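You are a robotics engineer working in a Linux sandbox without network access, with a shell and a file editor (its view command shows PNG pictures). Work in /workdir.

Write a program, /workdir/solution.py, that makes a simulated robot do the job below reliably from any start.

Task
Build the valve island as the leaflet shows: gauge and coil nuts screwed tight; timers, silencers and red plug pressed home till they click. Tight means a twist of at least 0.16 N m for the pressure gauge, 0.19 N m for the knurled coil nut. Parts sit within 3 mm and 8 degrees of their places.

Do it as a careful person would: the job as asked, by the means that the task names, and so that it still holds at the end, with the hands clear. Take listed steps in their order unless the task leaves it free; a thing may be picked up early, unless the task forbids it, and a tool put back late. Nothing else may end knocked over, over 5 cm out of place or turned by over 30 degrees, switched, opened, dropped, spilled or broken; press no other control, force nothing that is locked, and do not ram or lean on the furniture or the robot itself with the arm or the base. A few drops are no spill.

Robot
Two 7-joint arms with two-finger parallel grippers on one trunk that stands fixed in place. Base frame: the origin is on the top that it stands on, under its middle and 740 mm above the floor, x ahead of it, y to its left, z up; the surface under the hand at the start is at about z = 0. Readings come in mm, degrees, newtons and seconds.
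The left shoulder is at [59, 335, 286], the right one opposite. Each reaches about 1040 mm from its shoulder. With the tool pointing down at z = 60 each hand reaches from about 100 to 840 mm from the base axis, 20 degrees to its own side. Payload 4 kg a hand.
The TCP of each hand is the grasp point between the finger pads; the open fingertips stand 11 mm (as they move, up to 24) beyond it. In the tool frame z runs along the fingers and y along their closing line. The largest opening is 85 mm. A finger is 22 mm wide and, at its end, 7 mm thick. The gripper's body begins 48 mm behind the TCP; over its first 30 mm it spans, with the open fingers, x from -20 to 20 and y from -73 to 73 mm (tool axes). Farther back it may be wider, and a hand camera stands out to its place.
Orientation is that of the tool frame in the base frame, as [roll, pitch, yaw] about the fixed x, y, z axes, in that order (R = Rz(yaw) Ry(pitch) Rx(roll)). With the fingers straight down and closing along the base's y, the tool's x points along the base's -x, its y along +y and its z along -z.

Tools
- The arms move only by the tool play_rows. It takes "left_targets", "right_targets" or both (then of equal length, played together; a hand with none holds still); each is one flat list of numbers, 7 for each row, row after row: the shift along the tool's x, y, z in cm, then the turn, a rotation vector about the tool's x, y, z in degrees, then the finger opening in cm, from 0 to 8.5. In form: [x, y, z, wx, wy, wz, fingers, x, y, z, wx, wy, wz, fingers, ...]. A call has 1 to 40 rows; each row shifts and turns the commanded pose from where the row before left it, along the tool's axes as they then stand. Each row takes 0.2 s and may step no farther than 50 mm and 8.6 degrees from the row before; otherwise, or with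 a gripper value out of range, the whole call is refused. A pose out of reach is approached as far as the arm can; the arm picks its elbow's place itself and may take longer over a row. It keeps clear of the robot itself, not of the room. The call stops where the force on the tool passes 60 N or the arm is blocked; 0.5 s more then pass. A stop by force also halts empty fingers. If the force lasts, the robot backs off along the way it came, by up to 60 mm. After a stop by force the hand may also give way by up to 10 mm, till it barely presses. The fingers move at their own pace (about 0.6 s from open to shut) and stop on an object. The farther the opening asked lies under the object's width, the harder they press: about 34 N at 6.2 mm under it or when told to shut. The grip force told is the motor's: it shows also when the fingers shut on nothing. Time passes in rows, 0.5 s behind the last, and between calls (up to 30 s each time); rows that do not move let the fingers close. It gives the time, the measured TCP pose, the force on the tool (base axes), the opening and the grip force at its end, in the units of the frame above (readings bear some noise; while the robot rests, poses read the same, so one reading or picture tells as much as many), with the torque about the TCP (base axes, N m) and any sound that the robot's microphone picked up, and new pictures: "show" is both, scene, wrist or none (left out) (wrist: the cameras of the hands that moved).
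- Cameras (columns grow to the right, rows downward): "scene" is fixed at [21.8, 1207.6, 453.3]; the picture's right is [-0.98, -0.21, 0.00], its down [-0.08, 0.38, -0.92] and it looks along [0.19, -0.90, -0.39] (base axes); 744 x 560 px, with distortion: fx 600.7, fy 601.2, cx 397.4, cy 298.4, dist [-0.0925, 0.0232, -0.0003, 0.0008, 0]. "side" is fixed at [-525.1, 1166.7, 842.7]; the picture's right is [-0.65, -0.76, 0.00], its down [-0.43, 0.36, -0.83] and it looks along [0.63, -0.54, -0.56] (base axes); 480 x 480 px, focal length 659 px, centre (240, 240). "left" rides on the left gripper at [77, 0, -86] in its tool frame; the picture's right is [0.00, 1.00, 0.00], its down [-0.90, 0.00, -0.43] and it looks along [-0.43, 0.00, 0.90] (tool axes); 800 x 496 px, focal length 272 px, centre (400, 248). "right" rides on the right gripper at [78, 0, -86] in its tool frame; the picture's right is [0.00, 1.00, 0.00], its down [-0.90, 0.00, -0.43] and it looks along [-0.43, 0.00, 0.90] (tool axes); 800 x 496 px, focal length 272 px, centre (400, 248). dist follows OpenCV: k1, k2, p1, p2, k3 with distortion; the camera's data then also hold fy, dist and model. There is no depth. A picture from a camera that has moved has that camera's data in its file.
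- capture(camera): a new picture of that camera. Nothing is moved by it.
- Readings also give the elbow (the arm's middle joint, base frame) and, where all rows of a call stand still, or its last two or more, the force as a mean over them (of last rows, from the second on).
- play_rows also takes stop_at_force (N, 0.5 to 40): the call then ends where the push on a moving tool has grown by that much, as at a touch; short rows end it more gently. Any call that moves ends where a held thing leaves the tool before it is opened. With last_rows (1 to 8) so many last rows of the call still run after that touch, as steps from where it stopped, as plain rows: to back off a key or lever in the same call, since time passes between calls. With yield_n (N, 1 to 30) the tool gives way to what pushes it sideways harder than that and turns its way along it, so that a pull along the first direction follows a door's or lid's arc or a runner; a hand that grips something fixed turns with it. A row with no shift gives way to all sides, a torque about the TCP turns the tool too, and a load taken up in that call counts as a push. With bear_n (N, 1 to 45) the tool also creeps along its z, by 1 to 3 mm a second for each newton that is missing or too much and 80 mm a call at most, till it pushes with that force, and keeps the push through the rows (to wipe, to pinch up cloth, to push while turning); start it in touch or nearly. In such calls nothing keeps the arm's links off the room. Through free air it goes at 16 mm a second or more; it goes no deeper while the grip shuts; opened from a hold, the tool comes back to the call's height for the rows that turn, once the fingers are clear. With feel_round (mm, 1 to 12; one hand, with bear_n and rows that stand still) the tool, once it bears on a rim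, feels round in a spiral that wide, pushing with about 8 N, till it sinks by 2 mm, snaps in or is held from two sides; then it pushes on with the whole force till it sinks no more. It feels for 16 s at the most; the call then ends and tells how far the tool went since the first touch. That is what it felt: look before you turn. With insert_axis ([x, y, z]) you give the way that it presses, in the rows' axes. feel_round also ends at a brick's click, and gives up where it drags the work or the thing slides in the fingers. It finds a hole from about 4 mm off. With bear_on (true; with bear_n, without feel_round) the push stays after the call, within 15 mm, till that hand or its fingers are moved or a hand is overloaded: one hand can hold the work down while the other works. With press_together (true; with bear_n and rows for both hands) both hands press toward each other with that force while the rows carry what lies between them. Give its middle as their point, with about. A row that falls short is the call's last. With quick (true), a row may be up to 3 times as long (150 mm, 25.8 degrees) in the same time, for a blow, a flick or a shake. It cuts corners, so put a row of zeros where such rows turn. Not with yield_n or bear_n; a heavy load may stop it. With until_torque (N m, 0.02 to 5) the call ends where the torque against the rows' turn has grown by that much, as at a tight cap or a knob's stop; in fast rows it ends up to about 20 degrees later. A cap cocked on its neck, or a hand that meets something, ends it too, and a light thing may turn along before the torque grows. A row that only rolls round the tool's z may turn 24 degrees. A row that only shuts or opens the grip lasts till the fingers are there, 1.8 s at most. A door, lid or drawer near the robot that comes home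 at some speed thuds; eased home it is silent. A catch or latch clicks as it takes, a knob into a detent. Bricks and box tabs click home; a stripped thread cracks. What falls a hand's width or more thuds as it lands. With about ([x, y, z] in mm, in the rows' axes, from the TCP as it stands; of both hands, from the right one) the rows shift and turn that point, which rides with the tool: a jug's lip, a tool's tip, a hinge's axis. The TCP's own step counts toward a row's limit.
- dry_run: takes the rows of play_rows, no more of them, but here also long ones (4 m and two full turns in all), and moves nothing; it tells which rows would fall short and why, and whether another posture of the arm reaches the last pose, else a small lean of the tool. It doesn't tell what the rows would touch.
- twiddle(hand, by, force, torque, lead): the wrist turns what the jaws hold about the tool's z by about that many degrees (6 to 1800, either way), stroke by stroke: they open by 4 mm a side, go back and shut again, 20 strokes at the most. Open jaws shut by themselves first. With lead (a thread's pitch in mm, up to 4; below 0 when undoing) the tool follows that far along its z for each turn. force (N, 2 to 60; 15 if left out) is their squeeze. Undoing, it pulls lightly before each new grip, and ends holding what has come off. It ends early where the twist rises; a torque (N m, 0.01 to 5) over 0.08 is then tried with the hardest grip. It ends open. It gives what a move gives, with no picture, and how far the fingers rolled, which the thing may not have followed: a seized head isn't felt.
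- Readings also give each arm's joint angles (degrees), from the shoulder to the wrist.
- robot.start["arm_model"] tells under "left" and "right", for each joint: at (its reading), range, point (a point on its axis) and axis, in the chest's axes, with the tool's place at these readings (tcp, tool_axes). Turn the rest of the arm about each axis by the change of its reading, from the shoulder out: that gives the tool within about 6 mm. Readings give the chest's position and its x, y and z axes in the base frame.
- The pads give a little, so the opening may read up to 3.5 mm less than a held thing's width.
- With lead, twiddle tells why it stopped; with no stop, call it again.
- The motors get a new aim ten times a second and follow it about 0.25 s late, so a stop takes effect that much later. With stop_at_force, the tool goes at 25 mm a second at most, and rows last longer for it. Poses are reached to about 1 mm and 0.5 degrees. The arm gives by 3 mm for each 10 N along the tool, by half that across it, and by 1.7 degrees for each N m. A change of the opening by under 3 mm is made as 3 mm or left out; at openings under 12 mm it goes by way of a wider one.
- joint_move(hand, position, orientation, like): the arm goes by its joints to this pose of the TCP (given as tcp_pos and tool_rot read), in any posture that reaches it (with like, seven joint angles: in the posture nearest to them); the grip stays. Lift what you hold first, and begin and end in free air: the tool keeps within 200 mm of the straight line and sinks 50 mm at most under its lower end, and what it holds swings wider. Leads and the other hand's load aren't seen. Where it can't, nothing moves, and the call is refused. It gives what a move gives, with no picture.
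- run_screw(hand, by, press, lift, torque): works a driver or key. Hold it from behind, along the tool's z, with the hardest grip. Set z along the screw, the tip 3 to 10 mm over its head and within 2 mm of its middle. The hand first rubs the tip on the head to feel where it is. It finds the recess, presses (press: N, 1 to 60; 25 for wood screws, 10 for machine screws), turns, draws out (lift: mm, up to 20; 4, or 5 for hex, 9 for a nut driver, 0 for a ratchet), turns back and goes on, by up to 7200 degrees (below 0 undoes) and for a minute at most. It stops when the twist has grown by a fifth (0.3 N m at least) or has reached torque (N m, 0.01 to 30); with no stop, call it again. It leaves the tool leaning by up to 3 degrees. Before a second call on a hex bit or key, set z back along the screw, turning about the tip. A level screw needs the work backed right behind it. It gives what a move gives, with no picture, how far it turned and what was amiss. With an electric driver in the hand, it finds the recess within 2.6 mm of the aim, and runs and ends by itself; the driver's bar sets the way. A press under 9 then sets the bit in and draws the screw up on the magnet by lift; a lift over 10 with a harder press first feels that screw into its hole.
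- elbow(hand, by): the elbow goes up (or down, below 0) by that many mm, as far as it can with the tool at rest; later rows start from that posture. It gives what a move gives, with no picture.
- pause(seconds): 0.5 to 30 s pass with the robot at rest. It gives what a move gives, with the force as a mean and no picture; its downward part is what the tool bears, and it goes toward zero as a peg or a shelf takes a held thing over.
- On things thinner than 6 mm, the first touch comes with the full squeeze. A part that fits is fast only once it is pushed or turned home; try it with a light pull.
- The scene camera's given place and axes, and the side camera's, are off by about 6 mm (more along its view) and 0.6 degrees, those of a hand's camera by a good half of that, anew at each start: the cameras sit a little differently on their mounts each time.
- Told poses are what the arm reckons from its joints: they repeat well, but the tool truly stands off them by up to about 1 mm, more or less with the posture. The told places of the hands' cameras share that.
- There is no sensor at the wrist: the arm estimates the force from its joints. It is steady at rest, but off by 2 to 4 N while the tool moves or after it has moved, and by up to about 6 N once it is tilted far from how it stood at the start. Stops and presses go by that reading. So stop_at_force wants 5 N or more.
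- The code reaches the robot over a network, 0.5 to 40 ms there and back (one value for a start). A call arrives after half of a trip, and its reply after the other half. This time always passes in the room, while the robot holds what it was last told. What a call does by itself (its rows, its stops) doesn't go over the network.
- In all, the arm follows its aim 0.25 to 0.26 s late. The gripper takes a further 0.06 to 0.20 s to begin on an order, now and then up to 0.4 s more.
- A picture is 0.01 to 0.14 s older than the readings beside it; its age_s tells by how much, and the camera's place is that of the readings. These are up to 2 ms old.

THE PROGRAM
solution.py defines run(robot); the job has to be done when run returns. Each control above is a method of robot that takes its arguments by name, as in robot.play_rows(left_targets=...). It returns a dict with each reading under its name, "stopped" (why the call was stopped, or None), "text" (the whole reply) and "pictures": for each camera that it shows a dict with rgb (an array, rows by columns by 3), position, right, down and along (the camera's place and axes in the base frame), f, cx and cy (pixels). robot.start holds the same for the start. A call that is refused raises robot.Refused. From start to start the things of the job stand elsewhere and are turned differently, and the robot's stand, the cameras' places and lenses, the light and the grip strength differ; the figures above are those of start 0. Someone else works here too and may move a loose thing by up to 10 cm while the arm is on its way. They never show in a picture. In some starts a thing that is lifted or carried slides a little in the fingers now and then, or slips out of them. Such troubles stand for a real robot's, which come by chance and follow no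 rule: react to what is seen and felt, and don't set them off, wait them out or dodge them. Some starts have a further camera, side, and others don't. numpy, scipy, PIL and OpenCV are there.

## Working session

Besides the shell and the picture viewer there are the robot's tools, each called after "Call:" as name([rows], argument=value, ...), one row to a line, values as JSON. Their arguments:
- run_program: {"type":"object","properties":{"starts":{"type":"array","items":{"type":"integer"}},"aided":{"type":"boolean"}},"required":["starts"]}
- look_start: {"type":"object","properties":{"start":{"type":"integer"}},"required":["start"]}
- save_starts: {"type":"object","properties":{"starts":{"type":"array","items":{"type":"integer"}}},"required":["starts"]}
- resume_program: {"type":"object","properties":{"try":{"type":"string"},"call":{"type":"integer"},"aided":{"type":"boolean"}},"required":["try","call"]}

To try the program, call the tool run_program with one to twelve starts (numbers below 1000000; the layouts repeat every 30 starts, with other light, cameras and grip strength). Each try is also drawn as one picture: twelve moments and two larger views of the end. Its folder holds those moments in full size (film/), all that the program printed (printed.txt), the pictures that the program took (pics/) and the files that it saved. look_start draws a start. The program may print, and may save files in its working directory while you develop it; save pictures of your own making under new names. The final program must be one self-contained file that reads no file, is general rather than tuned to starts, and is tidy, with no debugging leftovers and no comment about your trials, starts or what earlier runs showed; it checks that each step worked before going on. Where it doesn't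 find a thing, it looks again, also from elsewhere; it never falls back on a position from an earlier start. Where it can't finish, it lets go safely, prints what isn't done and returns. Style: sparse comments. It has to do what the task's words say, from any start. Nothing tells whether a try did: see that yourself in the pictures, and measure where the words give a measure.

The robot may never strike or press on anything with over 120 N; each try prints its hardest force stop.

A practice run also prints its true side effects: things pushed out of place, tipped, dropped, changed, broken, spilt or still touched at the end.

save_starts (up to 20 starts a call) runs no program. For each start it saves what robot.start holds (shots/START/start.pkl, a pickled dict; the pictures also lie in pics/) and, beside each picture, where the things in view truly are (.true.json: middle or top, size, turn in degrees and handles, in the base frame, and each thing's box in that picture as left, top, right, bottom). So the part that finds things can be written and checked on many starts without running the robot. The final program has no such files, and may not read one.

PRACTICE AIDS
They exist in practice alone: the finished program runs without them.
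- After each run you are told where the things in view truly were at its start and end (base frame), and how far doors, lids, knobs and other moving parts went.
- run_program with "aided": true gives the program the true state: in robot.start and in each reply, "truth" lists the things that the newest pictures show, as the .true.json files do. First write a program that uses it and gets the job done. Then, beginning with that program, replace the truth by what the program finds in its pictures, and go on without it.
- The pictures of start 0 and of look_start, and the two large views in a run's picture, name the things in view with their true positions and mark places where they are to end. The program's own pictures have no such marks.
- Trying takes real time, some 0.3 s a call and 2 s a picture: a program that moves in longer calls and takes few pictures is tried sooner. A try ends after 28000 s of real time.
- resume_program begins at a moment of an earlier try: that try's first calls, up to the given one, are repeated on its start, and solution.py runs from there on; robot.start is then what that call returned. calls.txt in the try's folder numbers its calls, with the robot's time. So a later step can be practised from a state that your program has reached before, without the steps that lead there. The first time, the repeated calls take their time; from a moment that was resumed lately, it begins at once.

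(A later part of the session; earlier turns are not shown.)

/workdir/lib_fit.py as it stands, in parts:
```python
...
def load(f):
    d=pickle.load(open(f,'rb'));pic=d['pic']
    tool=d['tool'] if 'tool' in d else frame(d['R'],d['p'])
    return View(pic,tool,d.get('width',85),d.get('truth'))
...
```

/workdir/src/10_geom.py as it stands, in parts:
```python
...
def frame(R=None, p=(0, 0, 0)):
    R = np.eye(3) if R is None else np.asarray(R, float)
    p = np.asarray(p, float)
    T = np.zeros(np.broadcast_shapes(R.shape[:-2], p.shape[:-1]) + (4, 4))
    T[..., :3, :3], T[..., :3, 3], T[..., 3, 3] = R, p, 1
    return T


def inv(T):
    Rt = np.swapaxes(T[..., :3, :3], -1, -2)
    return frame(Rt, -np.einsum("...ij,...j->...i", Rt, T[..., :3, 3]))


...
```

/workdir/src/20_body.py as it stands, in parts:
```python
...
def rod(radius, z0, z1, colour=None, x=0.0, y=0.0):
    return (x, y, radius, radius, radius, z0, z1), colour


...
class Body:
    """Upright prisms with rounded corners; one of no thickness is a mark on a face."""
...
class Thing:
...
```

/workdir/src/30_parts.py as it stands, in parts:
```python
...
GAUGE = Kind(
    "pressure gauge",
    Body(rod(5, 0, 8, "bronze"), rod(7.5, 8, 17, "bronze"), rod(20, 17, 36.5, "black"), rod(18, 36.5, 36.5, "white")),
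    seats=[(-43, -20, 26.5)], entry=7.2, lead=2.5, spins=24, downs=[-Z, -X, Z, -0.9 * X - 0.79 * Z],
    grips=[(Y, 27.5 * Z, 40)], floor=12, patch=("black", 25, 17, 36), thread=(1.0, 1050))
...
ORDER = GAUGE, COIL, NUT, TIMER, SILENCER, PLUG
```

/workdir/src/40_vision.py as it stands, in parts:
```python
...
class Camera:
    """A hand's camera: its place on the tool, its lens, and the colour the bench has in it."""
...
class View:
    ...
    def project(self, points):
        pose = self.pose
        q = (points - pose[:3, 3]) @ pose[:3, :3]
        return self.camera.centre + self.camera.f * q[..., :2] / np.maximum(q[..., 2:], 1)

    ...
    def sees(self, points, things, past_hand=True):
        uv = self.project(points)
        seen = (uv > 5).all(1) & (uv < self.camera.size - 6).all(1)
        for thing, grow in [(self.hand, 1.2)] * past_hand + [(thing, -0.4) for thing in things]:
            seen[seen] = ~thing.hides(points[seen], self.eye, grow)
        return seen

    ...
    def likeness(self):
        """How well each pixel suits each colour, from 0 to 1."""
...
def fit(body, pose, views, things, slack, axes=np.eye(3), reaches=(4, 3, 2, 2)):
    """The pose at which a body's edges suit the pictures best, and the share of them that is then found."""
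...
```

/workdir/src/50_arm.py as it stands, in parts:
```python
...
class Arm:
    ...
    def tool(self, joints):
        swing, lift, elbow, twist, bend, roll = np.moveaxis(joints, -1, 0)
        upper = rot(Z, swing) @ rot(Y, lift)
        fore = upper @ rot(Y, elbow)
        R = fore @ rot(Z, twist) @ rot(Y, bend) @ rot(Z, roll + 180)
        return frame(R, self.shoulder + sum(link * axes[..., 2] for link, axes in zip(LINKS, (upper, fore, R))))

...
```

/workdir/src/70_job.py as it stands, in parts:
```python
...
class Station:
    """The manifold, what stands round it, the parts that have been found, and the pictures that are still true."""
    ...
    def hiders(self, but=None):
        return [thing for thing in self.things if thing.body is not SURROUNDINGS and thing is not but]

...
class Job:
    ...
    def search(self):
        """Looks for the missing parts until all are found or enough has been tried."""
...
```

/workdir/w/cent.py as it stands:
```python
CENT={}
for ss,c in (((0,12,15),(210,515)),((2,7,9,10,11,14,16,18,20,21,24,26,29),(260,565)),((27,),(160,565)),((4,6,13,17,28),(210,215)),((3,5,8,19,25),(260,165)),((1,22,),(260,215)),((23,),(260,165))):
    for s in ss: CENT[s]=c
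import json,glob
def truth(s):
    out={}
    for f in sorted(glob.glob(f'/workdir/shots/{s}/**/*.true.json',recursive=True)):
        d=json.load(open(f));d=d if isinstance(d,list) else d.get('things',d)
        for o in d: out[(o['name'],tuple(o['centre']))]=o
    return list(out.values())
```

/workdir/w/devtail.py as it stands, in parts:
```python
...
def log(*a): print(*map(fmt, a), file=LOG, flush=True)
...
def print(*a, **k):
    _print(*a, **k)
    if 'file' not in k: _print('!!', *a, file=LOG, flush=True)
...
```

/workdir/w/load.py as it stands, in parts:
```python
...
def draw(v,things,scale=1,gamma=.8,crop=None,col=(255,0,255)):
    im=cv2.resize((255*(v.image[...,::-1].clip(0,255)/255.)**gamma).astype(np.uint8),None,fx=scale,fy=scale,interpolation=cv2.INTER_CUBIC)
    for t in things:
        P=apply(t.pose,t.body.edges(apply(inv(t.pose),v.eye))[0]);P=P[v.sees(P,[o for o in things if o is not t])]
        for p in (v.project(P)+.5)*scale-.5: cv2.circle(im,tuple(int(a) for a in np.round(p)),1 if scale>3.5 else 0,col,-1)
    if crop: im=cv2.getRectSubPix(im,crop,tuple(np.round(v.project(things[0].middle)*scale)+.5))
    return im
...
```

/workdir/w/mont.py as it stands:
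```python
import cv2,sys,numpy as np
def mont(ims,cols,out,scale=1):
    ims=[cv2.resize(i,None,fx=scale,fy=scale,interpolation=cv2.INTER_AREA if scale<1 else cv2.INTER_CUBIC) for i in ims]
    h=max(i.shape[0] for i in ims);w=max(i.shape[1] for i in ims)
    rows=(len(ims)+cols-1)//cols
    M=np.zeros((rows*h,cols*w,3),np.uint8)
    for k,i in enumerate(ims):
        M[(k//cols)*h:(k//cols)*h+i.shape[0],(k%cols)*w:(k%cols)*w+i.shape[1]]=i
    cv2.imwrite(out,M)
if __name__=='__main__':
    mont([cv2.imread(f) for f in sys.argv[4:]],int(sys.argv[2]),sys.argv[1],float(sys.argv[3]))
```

```bash
cd /workdir && cat w/load.py && python - <<'E'
import pickle,re,numpy as np
d=pickle.load(open('runs/012_start22/view020.pkl','rb'))
print(d['pic'])
L=open('runs/012_start22/log.txt').read().split('\n')
last=None
for i,l in enumerate(L):
    if l.startswith('   . '): last=np.array(eval(re.search(r'\[[^\]]*\]',l).group()))
    if l.startswith('view'):
        p=np.array(eval(re.search(r'\[[^\]]*\]',l).group()))
        n=int(l.split()[1])
        if n<32: print(n,(p-last).round(1), l[l.index('z['):])
E
```

```text
import sys,glob,pickle,time
sys.path.insert(0,'/workdir/w')
from mont import mont
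VERBOSE=0
def fmt(a):
    import numpy as np
    if isinstance(a,np.ndarray) and a.shape==(4,4): return '<%s z%s x%s>'%(a[:3,3].round(1).tolist(),a[:3,2].round(2).tolist(),a[:3,0].round(2).tolist())
    if isinstance(a,np.ndarray): return str(a.astype(float).round(2).tolist())
    if isinstance(a,float): return '%.2f'%a
    return str(a)
def note(*a,quiet=False):
    if VERBOSE>quiet: print(*map(fmt,a))
for f in sorted(glob.glob('/workdir/src/*.py')): exec(compile(open(f).read(),f,'exec'))
exec(open('/workdir/w/cent.py').read())
np.set_printoptions(suppress=True,precision=2,linewidth=160)
def draw(v,things,scale=1,gamma=.8,crop=None,col=(255,0,255)):
    im=cv2.resize((255*(v.image[...,::-1].clip(0,255)/255.)**gamma).astype(np.uint8),None,fx=scale,fy=scale,interpolation=cv2.INTER_CUBIC)
    for t in things:
        P=apply(t.pose,t.body.edges(apply(inv(t.pose),v.eye))[0]);P=P[v.sees(P,[o for o in things if o is not t])]
        for p in (v.project(P)+.5)*scale-.5: cv2.circle(im,tuple(int(a) for a in np.round(p)),1 if scale>3.5 else 0,col,-1)
    if crop: im=cv2.getRectSubPix(im,crop,tuple(np.round(v.project(things[0].middle)*scale)+.5))
    return im
def oldviews(files):
    cam=None;V=[]
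    for f in files:
        d=pickle.load(open('/workdir/runs/'+f+'.pkl','rb'));tool=d['tool'] if 'tool' in d else frame(d['R'],d['p'])
        cam=cam or Camera(d['pic'],tool);V.append(View(cam,tool,d.get('width',85),d['pic']['rgb']))
    return cam,V
{'position': array([368. , 215.8, 208.7]), 'right': array([-3.e-04, -1.e+00,  4.e-03]), 'down': array([-0.904 ,  0.002 ,  0.4276]), 'along': array([-0.4276, -0.0034, -0.904 ]), 'f': 272.3, 'cx': 400.0, 'cy': 248.0, 'age_s': 0.019}
1 [-0.4  0.5  0.3] z[0.13, 0.23, -0.97] x[-0.48, -0.84, -0.26]>
2 [-0.7 -0.3  0.3] z[0.23, -0.13, -0.97] x[-0.84, 0.48, -0.26]>
3 [-1.2 -1.1 -0.4] z[0.0, 0.34, -0.94] x[-0.0, 0.94, 0.34]>
4 [-1.3 -0.5 -0.1] z[0.0, -0.26, -0.97] x[-0.0, 0.97, -0.26]>
5 [-1.5  0.4  0.1] z[-0.22, -0.13, -0.97] x[0.84, 0.48, -0.26]>
6 [-1.4  0.9  0.2] z[-0.22, 0.13, -0.97] x[0.83, -0.49, -0.26]>
7 [-0.7  1.1 -0.1] z[-0.0, 0.01, -1.0] x[-0.0, -1.0, -0.01]>
8 [-1.2 -0.8 -0.7] z[0.0, 0.34, -0.94] x[-0.0, 0.94, 0.34]>
9 [-0.3  0.4  0.1] z[0.13, 0.23, -0.97] x[-0.48, -0.84, -0.26]>
10 [-0.2 -0.1 -0.1] z[0.0, 0.01, -1.0] x[-0.96, -0.27, -0.0]>
11 [ 0.   0.  -0.1] z[0.0, 0.0, -1.0] x[-0.97, -0.25, -0.0]>
12 [ 0.2  0.7 -0.2] z[0.01, 0.0, -1.0] x[-0.72, -0.7, -0.01]>
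13 [-0.2 -0.1 -0.1] z[0.0, -0.0, -1.0] x[-0.99, -0.11, -0.0]>
14 [-1.9  0.3  0.2] z[0.0, -0.0, -1.0] x[1.0, 0.01, 0.0]>
15 [-1.6  0.6  0.1] z[-0.0, 0.0, -1.0] x[1.0, 0.01, -0.0]>
16 [-2.   0.1 -0.5] z[0.2, 0.14, -0.97] x[0.84, 0.49, 0.25]>
17 [-2.   0.8 -0.3] z[0.26, 0.0, -0.97] x[0.97, -0.01, 0.26]>
18 [-2.2  0.4 -0.4] z[0.26, 0.0, -0.97] x[0.97, -0.0, 0.26]>
19 [-1.7 -0.3  0.2] z[0.0, -0.0, -1.0] x[0.4, 0.92, -0.0]>
20 [-1.9  0.5  0. ] z[0.0, -0.0, -1.0] x[1.0, -0.0, 0.0]>
21 [-1.4  0.8 -0.3] z[0.01, 0.01, -1.0] x[0.87, -0.49, 0.01]>
22 [-1.3  1.  -0.2] z[0.01, 0.0, -1.0] x[0.87, -0.49, 0.0]>
23 [-1.8  0.4 -0.1] z[-0.0, 0.0, -1.0] x[1.0, -0.01, -0.0]>
24 [-1.6  0.9 -0.2] z[0.01, 0.0, -1.0] x[0.87, -0.49, 0.0]>
25 [-1.6  1.  -0.3] z[0.0, 0.0, -1.0] x[0.87, -0.49, 0.0]>
26 [-1.6  0.9 -0.1] z[0.0, -0.0, -1.0] x[1.0, -0.01, 0.0]>
27 [-1.7  0.7  0. ] z[0.01, 0.0, -1.0] x[1.0, -0.0, 0.01]>
28 [-1.2  1.4 -0.2] z[0.18, -0.18, -0.97] x[0.68, -0.68, 0.25]>
29 [-1.8  1.2 -0.3] z[0.22, -0.13, -0.97] x[0.83, -0.49, 0.26]>
30 [-0.2 -1.1 -0.2] z[-0.23, 0.13, -0.96] x[-0.83, 0.49, 0.26]>
31 [-1.6 -1.3 -0.4] z[0.0, 0.35, -0.94] x[-0.0, 0.94, 0.35]>
```

```bash
cd /workdir && cat > w/v.py <<'E'
exec(open('/workdir/w/load.py').read())
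def loadview(run,n,cams=None):
    d=pickle.load(open('/workdir/runs/%s/view%03d.pkl'%(run,n),'rb'))
    rgb=cv2.imdecode(d['png'],-1); pic=dict(d['pic'],rgb=rgb)
    cam=Camera(pic,d['tool']); cam.told,cam.mount,cam.white,cam.calibrated=(cams or d['state']['cams'])[0 if d['side']=='left' else 1]
    v=View(cam,d['tool'],d['width'],rgb); v.d=d
    return v
def station(d):
    s=Station(); s.base=d['state']['base']; s.fitted,s.loose=([Thing(ORDER[k].body,p,ORDER[k]) for k,p in l] for l in d['state']['parts']); return s
def held(v):
    k,g=v.d['held']; return Thing(ORDER[k].body,v.tool@inv(g),ORDER[k])
E
python - <<'E'
exec(open('/workdir/w/v.py').read())
ims=[]
for n in (9,19,22):
    v=loadview('012_start24',n); t=Thing(GAUGE.body,frame(p=(264.5,690,0.3)),GAUGE)
    ims.append(draw(v,[t],4,crop=(480,400)))
for n in (10,11,30):
    v=loadview('012_start22',n); t=held(v) if v.d['held'] else station(v.d).loose[0]
    ims.append(draw(v,[t],3 if n<30 else 4,crop=(480,400)))
cv2.imwrite('m.png',np.vstack([np.hstack(ims[:3]),np.hstack(ims[3:])]))
E
```

```text
(no output)
```

View /workdir/m.png

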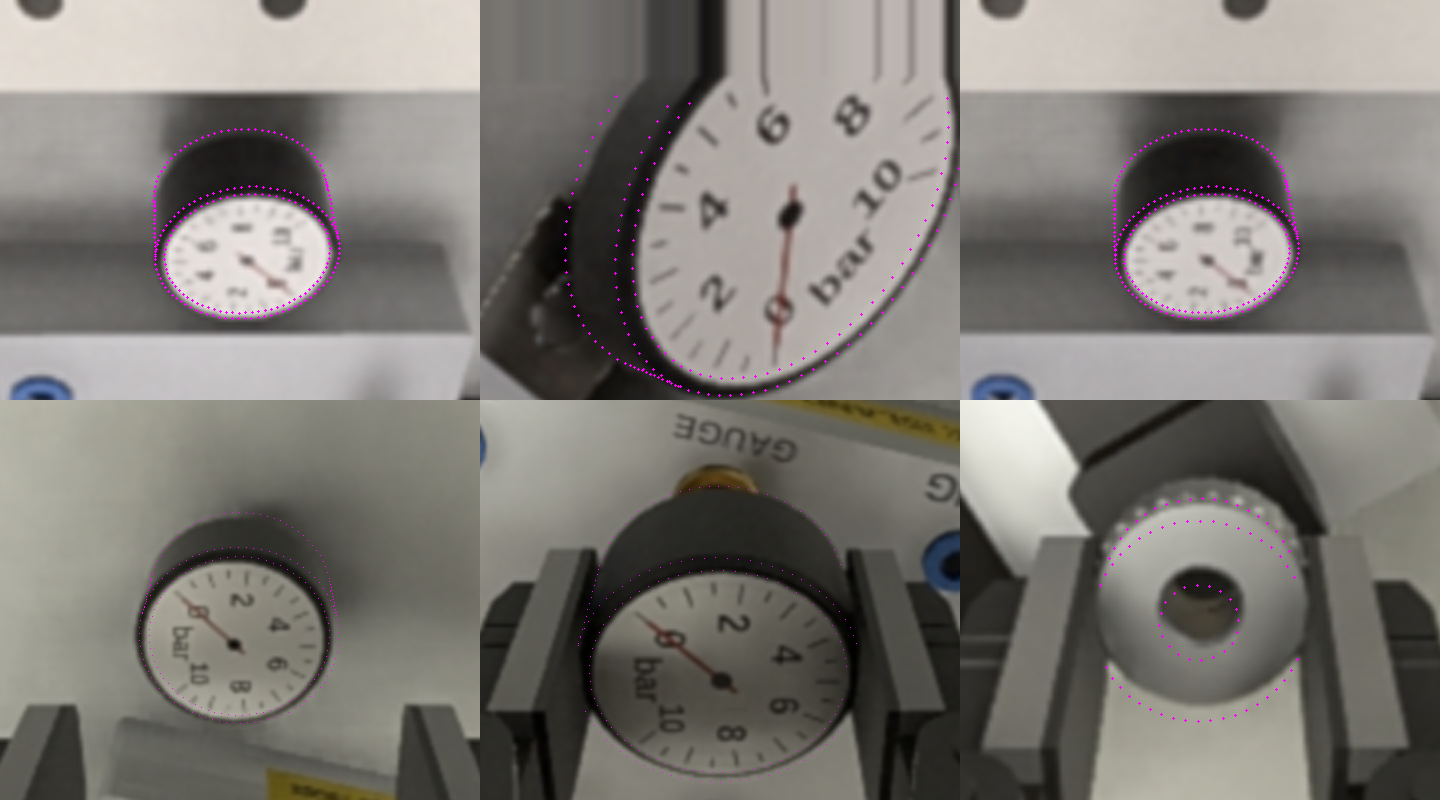

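```bash
cd /workdir && sed -n 223,245p runs/012_start24/log.txt | cut -c1-200; cat w/t_det.py; ls runs/006_start2 runs/007*
```

```text
     places pressure gauge [0.22,0.16]
      judged pressure gauge <[238.8, 718.3, 4.4] z[0.34, -0.67, 0.66] x[-0.3, 0.59, 0.75]> 0.11 0.10
      judged pressure gauge <[245.6, 685.7, 0.7] z[-0.0, 0.0, 1.0] x[1.0, 0.0, 0.0]> 0.10 0.09
      judged pressure gauge <[235.2, 709.5, 4.2] z[0.62, -0.43, 0.66] x[-0.54, 0.38, 0.75]> 0.13 0.08
      judged pressure gauge <[233.5, 679.8, 4.3] z[0.73, 0.18, 0.66] x[-0.64, -0.15, 0.75]> 0.19 0.07
      judged pressure gauge <[237.9, 681.7, 7.5] z[0.63, 0.2, 0.75] x[-0.73, -0.17, 0.66]> 0.16 0.14
      judged pressure gauge <[228.2, 675.2, 10.5] z[0.84, 0.23, 0.49] x[-0.48, -0.12, 0.87]> 0.16 0.03
     found pressure gauge [246.86,682.98,16.25] <[233.5, 679.8, 4.3] z[0.73, 0.18, 0.66] x[-0.64, -0.15, 0.75]> 0.08 4
      judged pressure gauge <[300.2, 435.9, 4.1] z[-0.57, 0.49, 0.66] x[0.5, -0.43, 0.75]> 0.09 0.26
      judged pressure gauge <[300.5, 441.7, 4.3] z[-0.73, 0.17, 0.66] x[0.64, -0.15, 0.75]> 0.10 0.25
      judged pressure gauge <[293.9, 431.2, 4.3] z[-0.17, 0.73, 0.66] x[0.15, -0.64, 0.75]> 0.10 0.21
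      judged pressure gauge <[278.1, 450.2, 20.4] z[0.88, -0.47, 0.0] x[-0.0, 0.0, 1.0]> 0.14 0.24
      judged pressure gauge <[280.2, 446.3, 24.4] z[0.84, -0.43, -0.33] x[0.3, -0.16, 0.94]> 0.18 0.23
      judged pressure gauge <[274.7, 450.1, 16.1] z[0.89, -0.45, 0.04] x[-0.04, 0.02, 1.0]> 0.14 0.25
     found pressure gauge [295.53,438.46,18.34] <[280.2, 446.3, 24.4] z[0.84, -0.43, -0.33] x[0.3, -0.16, 0.94]> 0.09 4
   . 26 t68 l n5 [401.2,394.7,133.5] e [-0.7,0.6,-0.6] 0.1 F [-0.3,1.1,0.5] Tz -0.09 w 85.20 q [-44,26,-44,118,26,45,44]
view 13 <[400.9, 394.7, 133.7] z[0.0, -0.0, -1.0] x[0.5, -0.87, 0.0]>
   . 28 t72 l n20 [420.3,721.0,133.8] e [-0.1,1.3,-0.4] 0.2 F [1.0,-1.6,0.6] Tz 0.05 w 85.20 q [-47,39,0,83,0,58,-42]
view 14 <[419.5, 720.4, 133.6] z[0.0, -0.0, -1.0] x[-0.0, 1.0, -0.0]>
   . 30 t75 l n13 [22.7,565.2,210.0] e [-0.3,-0.4,0.1] 0.2 F [1.7,0.5,0.4] Tz 0.13 w 85.20 q [-90,2,28,127,-16,59,-53]
view 15 <[22.4, 564.8, 210.2] z[0.26, 0.0, -0.97] x[-0.97, -0.0, -0.26]>
     places pressure gauge [0.27,0.2,0.2,0.16]
      judged pressure gauge <[237.1, 672.3, 4.1] z[0.64, 0.39, 0.66] x[-0.56, -0.34, 0.75]> 0.16 0.23
exec(open('/workdir/w/load.py').read())
NAME={'pressure gauge':GAUGE,'black solenoid coil':COIL,'knurled coil nut':NUT,'yellow cycle timer':TIMER,'bronze silencer':SILENCER,'red blanking plug':PLUG}
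ims=[]
for st in [int(a) for a in sys.argv[2:]]:
    VERBOSE=0
    cam,V=oldviews([f'006_start{st}/v{i}' for i in range(8)])
    B=[find_manifold(v) for v in V];print(st,[None if b is None else (b[:2,3]-CENT[st]).round(0).tolist() for b in B])
    base=[b for b in B if b is not None][0];m0=cam.mount;t=time.time()
    fixed=[Thing(TRUNK,frame())]
    base=calibrate(cam,V[2:8],base,fixed,(10,10,.6,.05,.05,2))
    D=inv(m0)@cam.mount;print(' base',base[:3,3]-[*CENT[st],0],np.degrees(base[1,0]).round(2),'mount',D[:3,3],rotvec(D[:3,:3]),time.time()-t)
    things=fixed+[Thing(MANIFOLD,base),Thing(RACK,base)]
    cells=apply(base,lifted(grid(np.arange(*BENCH[0],3),np.arange(*BENCH[1],3)),0))
    v=V[0];seen=v.sees(cells[::17],things);cam.white=np.median(v.image[v.pixels(cells[::17][seen])],0);print(' white',cam.white)
    for th in things[1:]:
        inside=th.body.distance(apply(inv(base),cells)+5*Z)<0;cells[inside,2]=th.body.bulk[0,6]
    shape=len(np.arange(*BENCH[0],3)),-1
    use=[V[i] for i in (0,2,3,4,5,6,7)];t=time.time()
    vis=[v.sees(cells+10*Z,things).reshape(shape) for v in use];print(' vis',time.time()-t)
    VERBOSE=int(sys.argv[1]);T=truth(st);parts=[]
    for k in ORDER:
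        t=time.time();F=find_parts(k,len(k.seats),use,things,cells.reshape(*shape,3),vis)
        for p,s in F:
            things.append(p);parts.append(p)
            o=min([o for o in T if NAME.get(o['name']) is k],key=lambda o:length(p.middle-o['centre']))
            print('  ',k.name,'%.2f'%s,p.middle-o['centre'],'z',p.pose[:3,2],'yaw',round(np.degrees(np.arctan2(p.pose[1,0],p.pose[0,0]))),o['yaw'],o['tilt'])
            for i,v in enumerate(use):
                near=(length(cells-p.middle*[1,1,0])<150).reshape(shape);vis[i][near]&=~p.hides(cells.reshape(*shape,3)[near]+10*Z,v.eye,2)
        print('  ',k.name,len(F),'of',len(k.seats),'%.1fs'%(time.time()-t))
    L=V[0].likeness.astype(float)
    ims+=[draw(V[0],parts),(255*np.dstack([L[0],L[3]*.9+L[4]*.5,L[5]+L[4]]).clip(0,1)).astype(np.uint8)]
mont([i[:400,100:] for i in ims],2,'/workdir/w/a.png')
runs/006_start2:
calls.txt
film
film.png
pics
printed.txt
solution.py
v0.pkl
v1.pkl
v2.pkl
v3.pkl
v4.pkl
v5.pkl
v6.pkl
v7.pkl

runs/007_start2:
calls.txt
end.pkl
film
film.png
hover.pkl
log.txt
pics
printed.txt
solution.py
touch.pkl
```

```bash
cd /workdir && python - <<'E'
exec(open('/workdir/w/v.py').read())
d=pickle.load(open('runs/012_start24/view010.pkl','rb'))
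V=[loadview('012_start24',n,d['state']['cams']) for n in range(1,10)]
s=station(d); s.loose=[p for p in s.loose]
cells=s.cells(3); points=cells.reshape(-1,3)+10*Z
vis=np.array([v.sees(points,s.hiders()) for v in V]).reshape(-1,*cells.shape[:2])
print(vis.sum(0)[int((265-260+340)/3),int((690-565+298)/3)])
ims=[]
for v in (V[0],V[2],V[8]):
    c=v.project(np.array([265,690,20.]));print(c)
    L=(255*v.likeness[0].astype(float)).astype(np.uint8)
    for im in (v.image[...,::-1].astype(np.uint8),np.dstack([L]*3)):
        ims.append(cv2.resize(cv2.getRectSubPix(im,(160,130),tuple(c)),None,fx=3,fy=3))
cv2.imwrite('m.png',np.vstack([np.hstack(ims[::2]),np.hstack(ims[1::2])]))
E
```

```text
7
[518.23 113.74]
[322.37  44.8 ]
[424.59 252.85]
```

View /workdir/m.png

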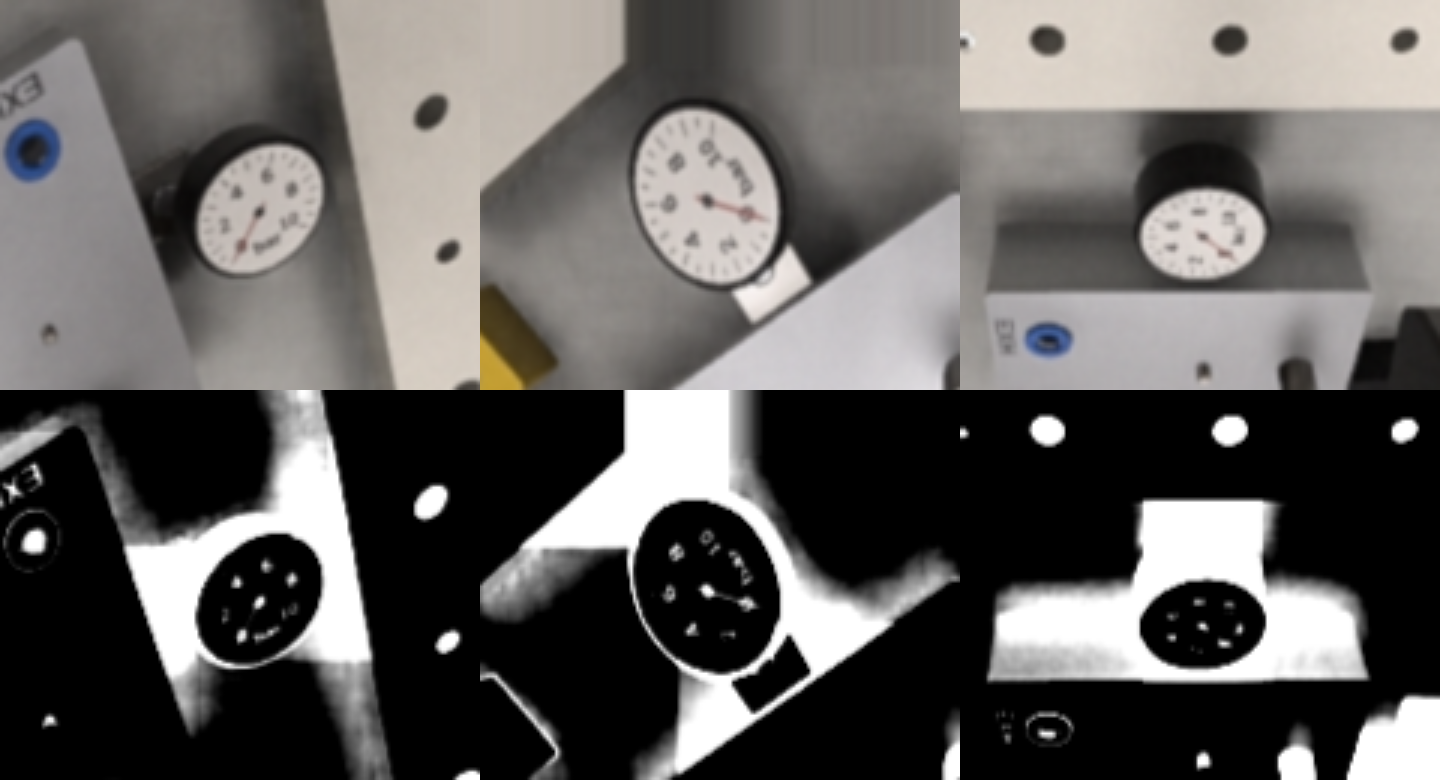

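```bash
cd /workdir && python - <<'E'
exec(open('/workdir/w/v.py').read())
S=[('012_start24',9),('012_start24',19),('012_start24',22),('012_start22',10),('012_start22',11),('012_start22',12)]
VV=[]
for r,n in S:
    v=loadview(r,n)
    if r.endswith('24'): p=frame(p=(264.5,690,0.3))
    elif n==10: p=station(v.d).loose[0].pose
    elif n==11: p=held(v).pose
    else: p=station(v.d).base@GAUGE.seats[0]
    VV.append((v,p))
for ro,rd,z0 in [(20,18,17),(20,18.4,17),(20,18.7,17),(20,19,17),(20.3,18.7,17),(19.7,18.4,17),(20,18.5,16),(20,18.5,18),(20,18.5,19)]:
    b=Body(rod(5, 0, 8, "bronze"), rod(7.5, 8, z0, "bronze"), rod(ro, z0, 36.5, "black"), rod(rd, 36.5, 36.5, "white"))
    R=[fit(b,p,[v],[],(2,2,1,.5,.5,1)) for v,p in VV]
    print(ro,rd,z0,np.array([r[1] for r in R]),np.array([r[0][2,3]-p[2,3] for r,(v,p) in zip(R,VV)]))
E
```

```text
20 18 17 [0.55 0.46 0.53 0.6  0.44 0.66] [ 0.12 -2.78  0.18 -0.85 -0.19 -1.17]
20 18.4 17 [0.54 0.42 0.53 0.59 0.49 0.68] [-0.93 -0.33 -0.92 -1.91 -1.32 -2.9 ]
20 18.7 17 [0.52 0.44 0.51 0.54 0.41 0.6 ] [-1.16 -1.08 -1.22 -2.14 -1.8  -2.37]
20 19 17 [0.43 0.41 0.42 0.49 0.43 0.53] [ 0.26 -1.33  0.25 -2.17 -1.9  -2.3 ]
20.3 18.7 17 [0.52 0.41 0.51 0.58 0.41 0.64] [-1.55 -1.57 -1.51 -3.74 -2.27 -4.11]
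19.7 18.4 17 [0.53 0.45 0.52 0.56 0.49 0.62] [-0.35  0.51 -0.48 -0.28 -0.53 -1.51]
20 18.5 16 [0.51 0.43 0.5  0.55 0.53 0.66] [-1.46 -0.52 -1.39 -1.95 -2.18 -3.69]
20 18.5 18 [0.51 0.45 0.5  0.58 0.43 0.64] [-0.22 -0.88 -0.2  -1.7  -1.19 -2.03]
20 18.5 19 [0.46 0.46 0.45 0.56 0.42 0.62] [-0.36 -0.8  -0.36 -1.34 -0.43 -1.57]
```

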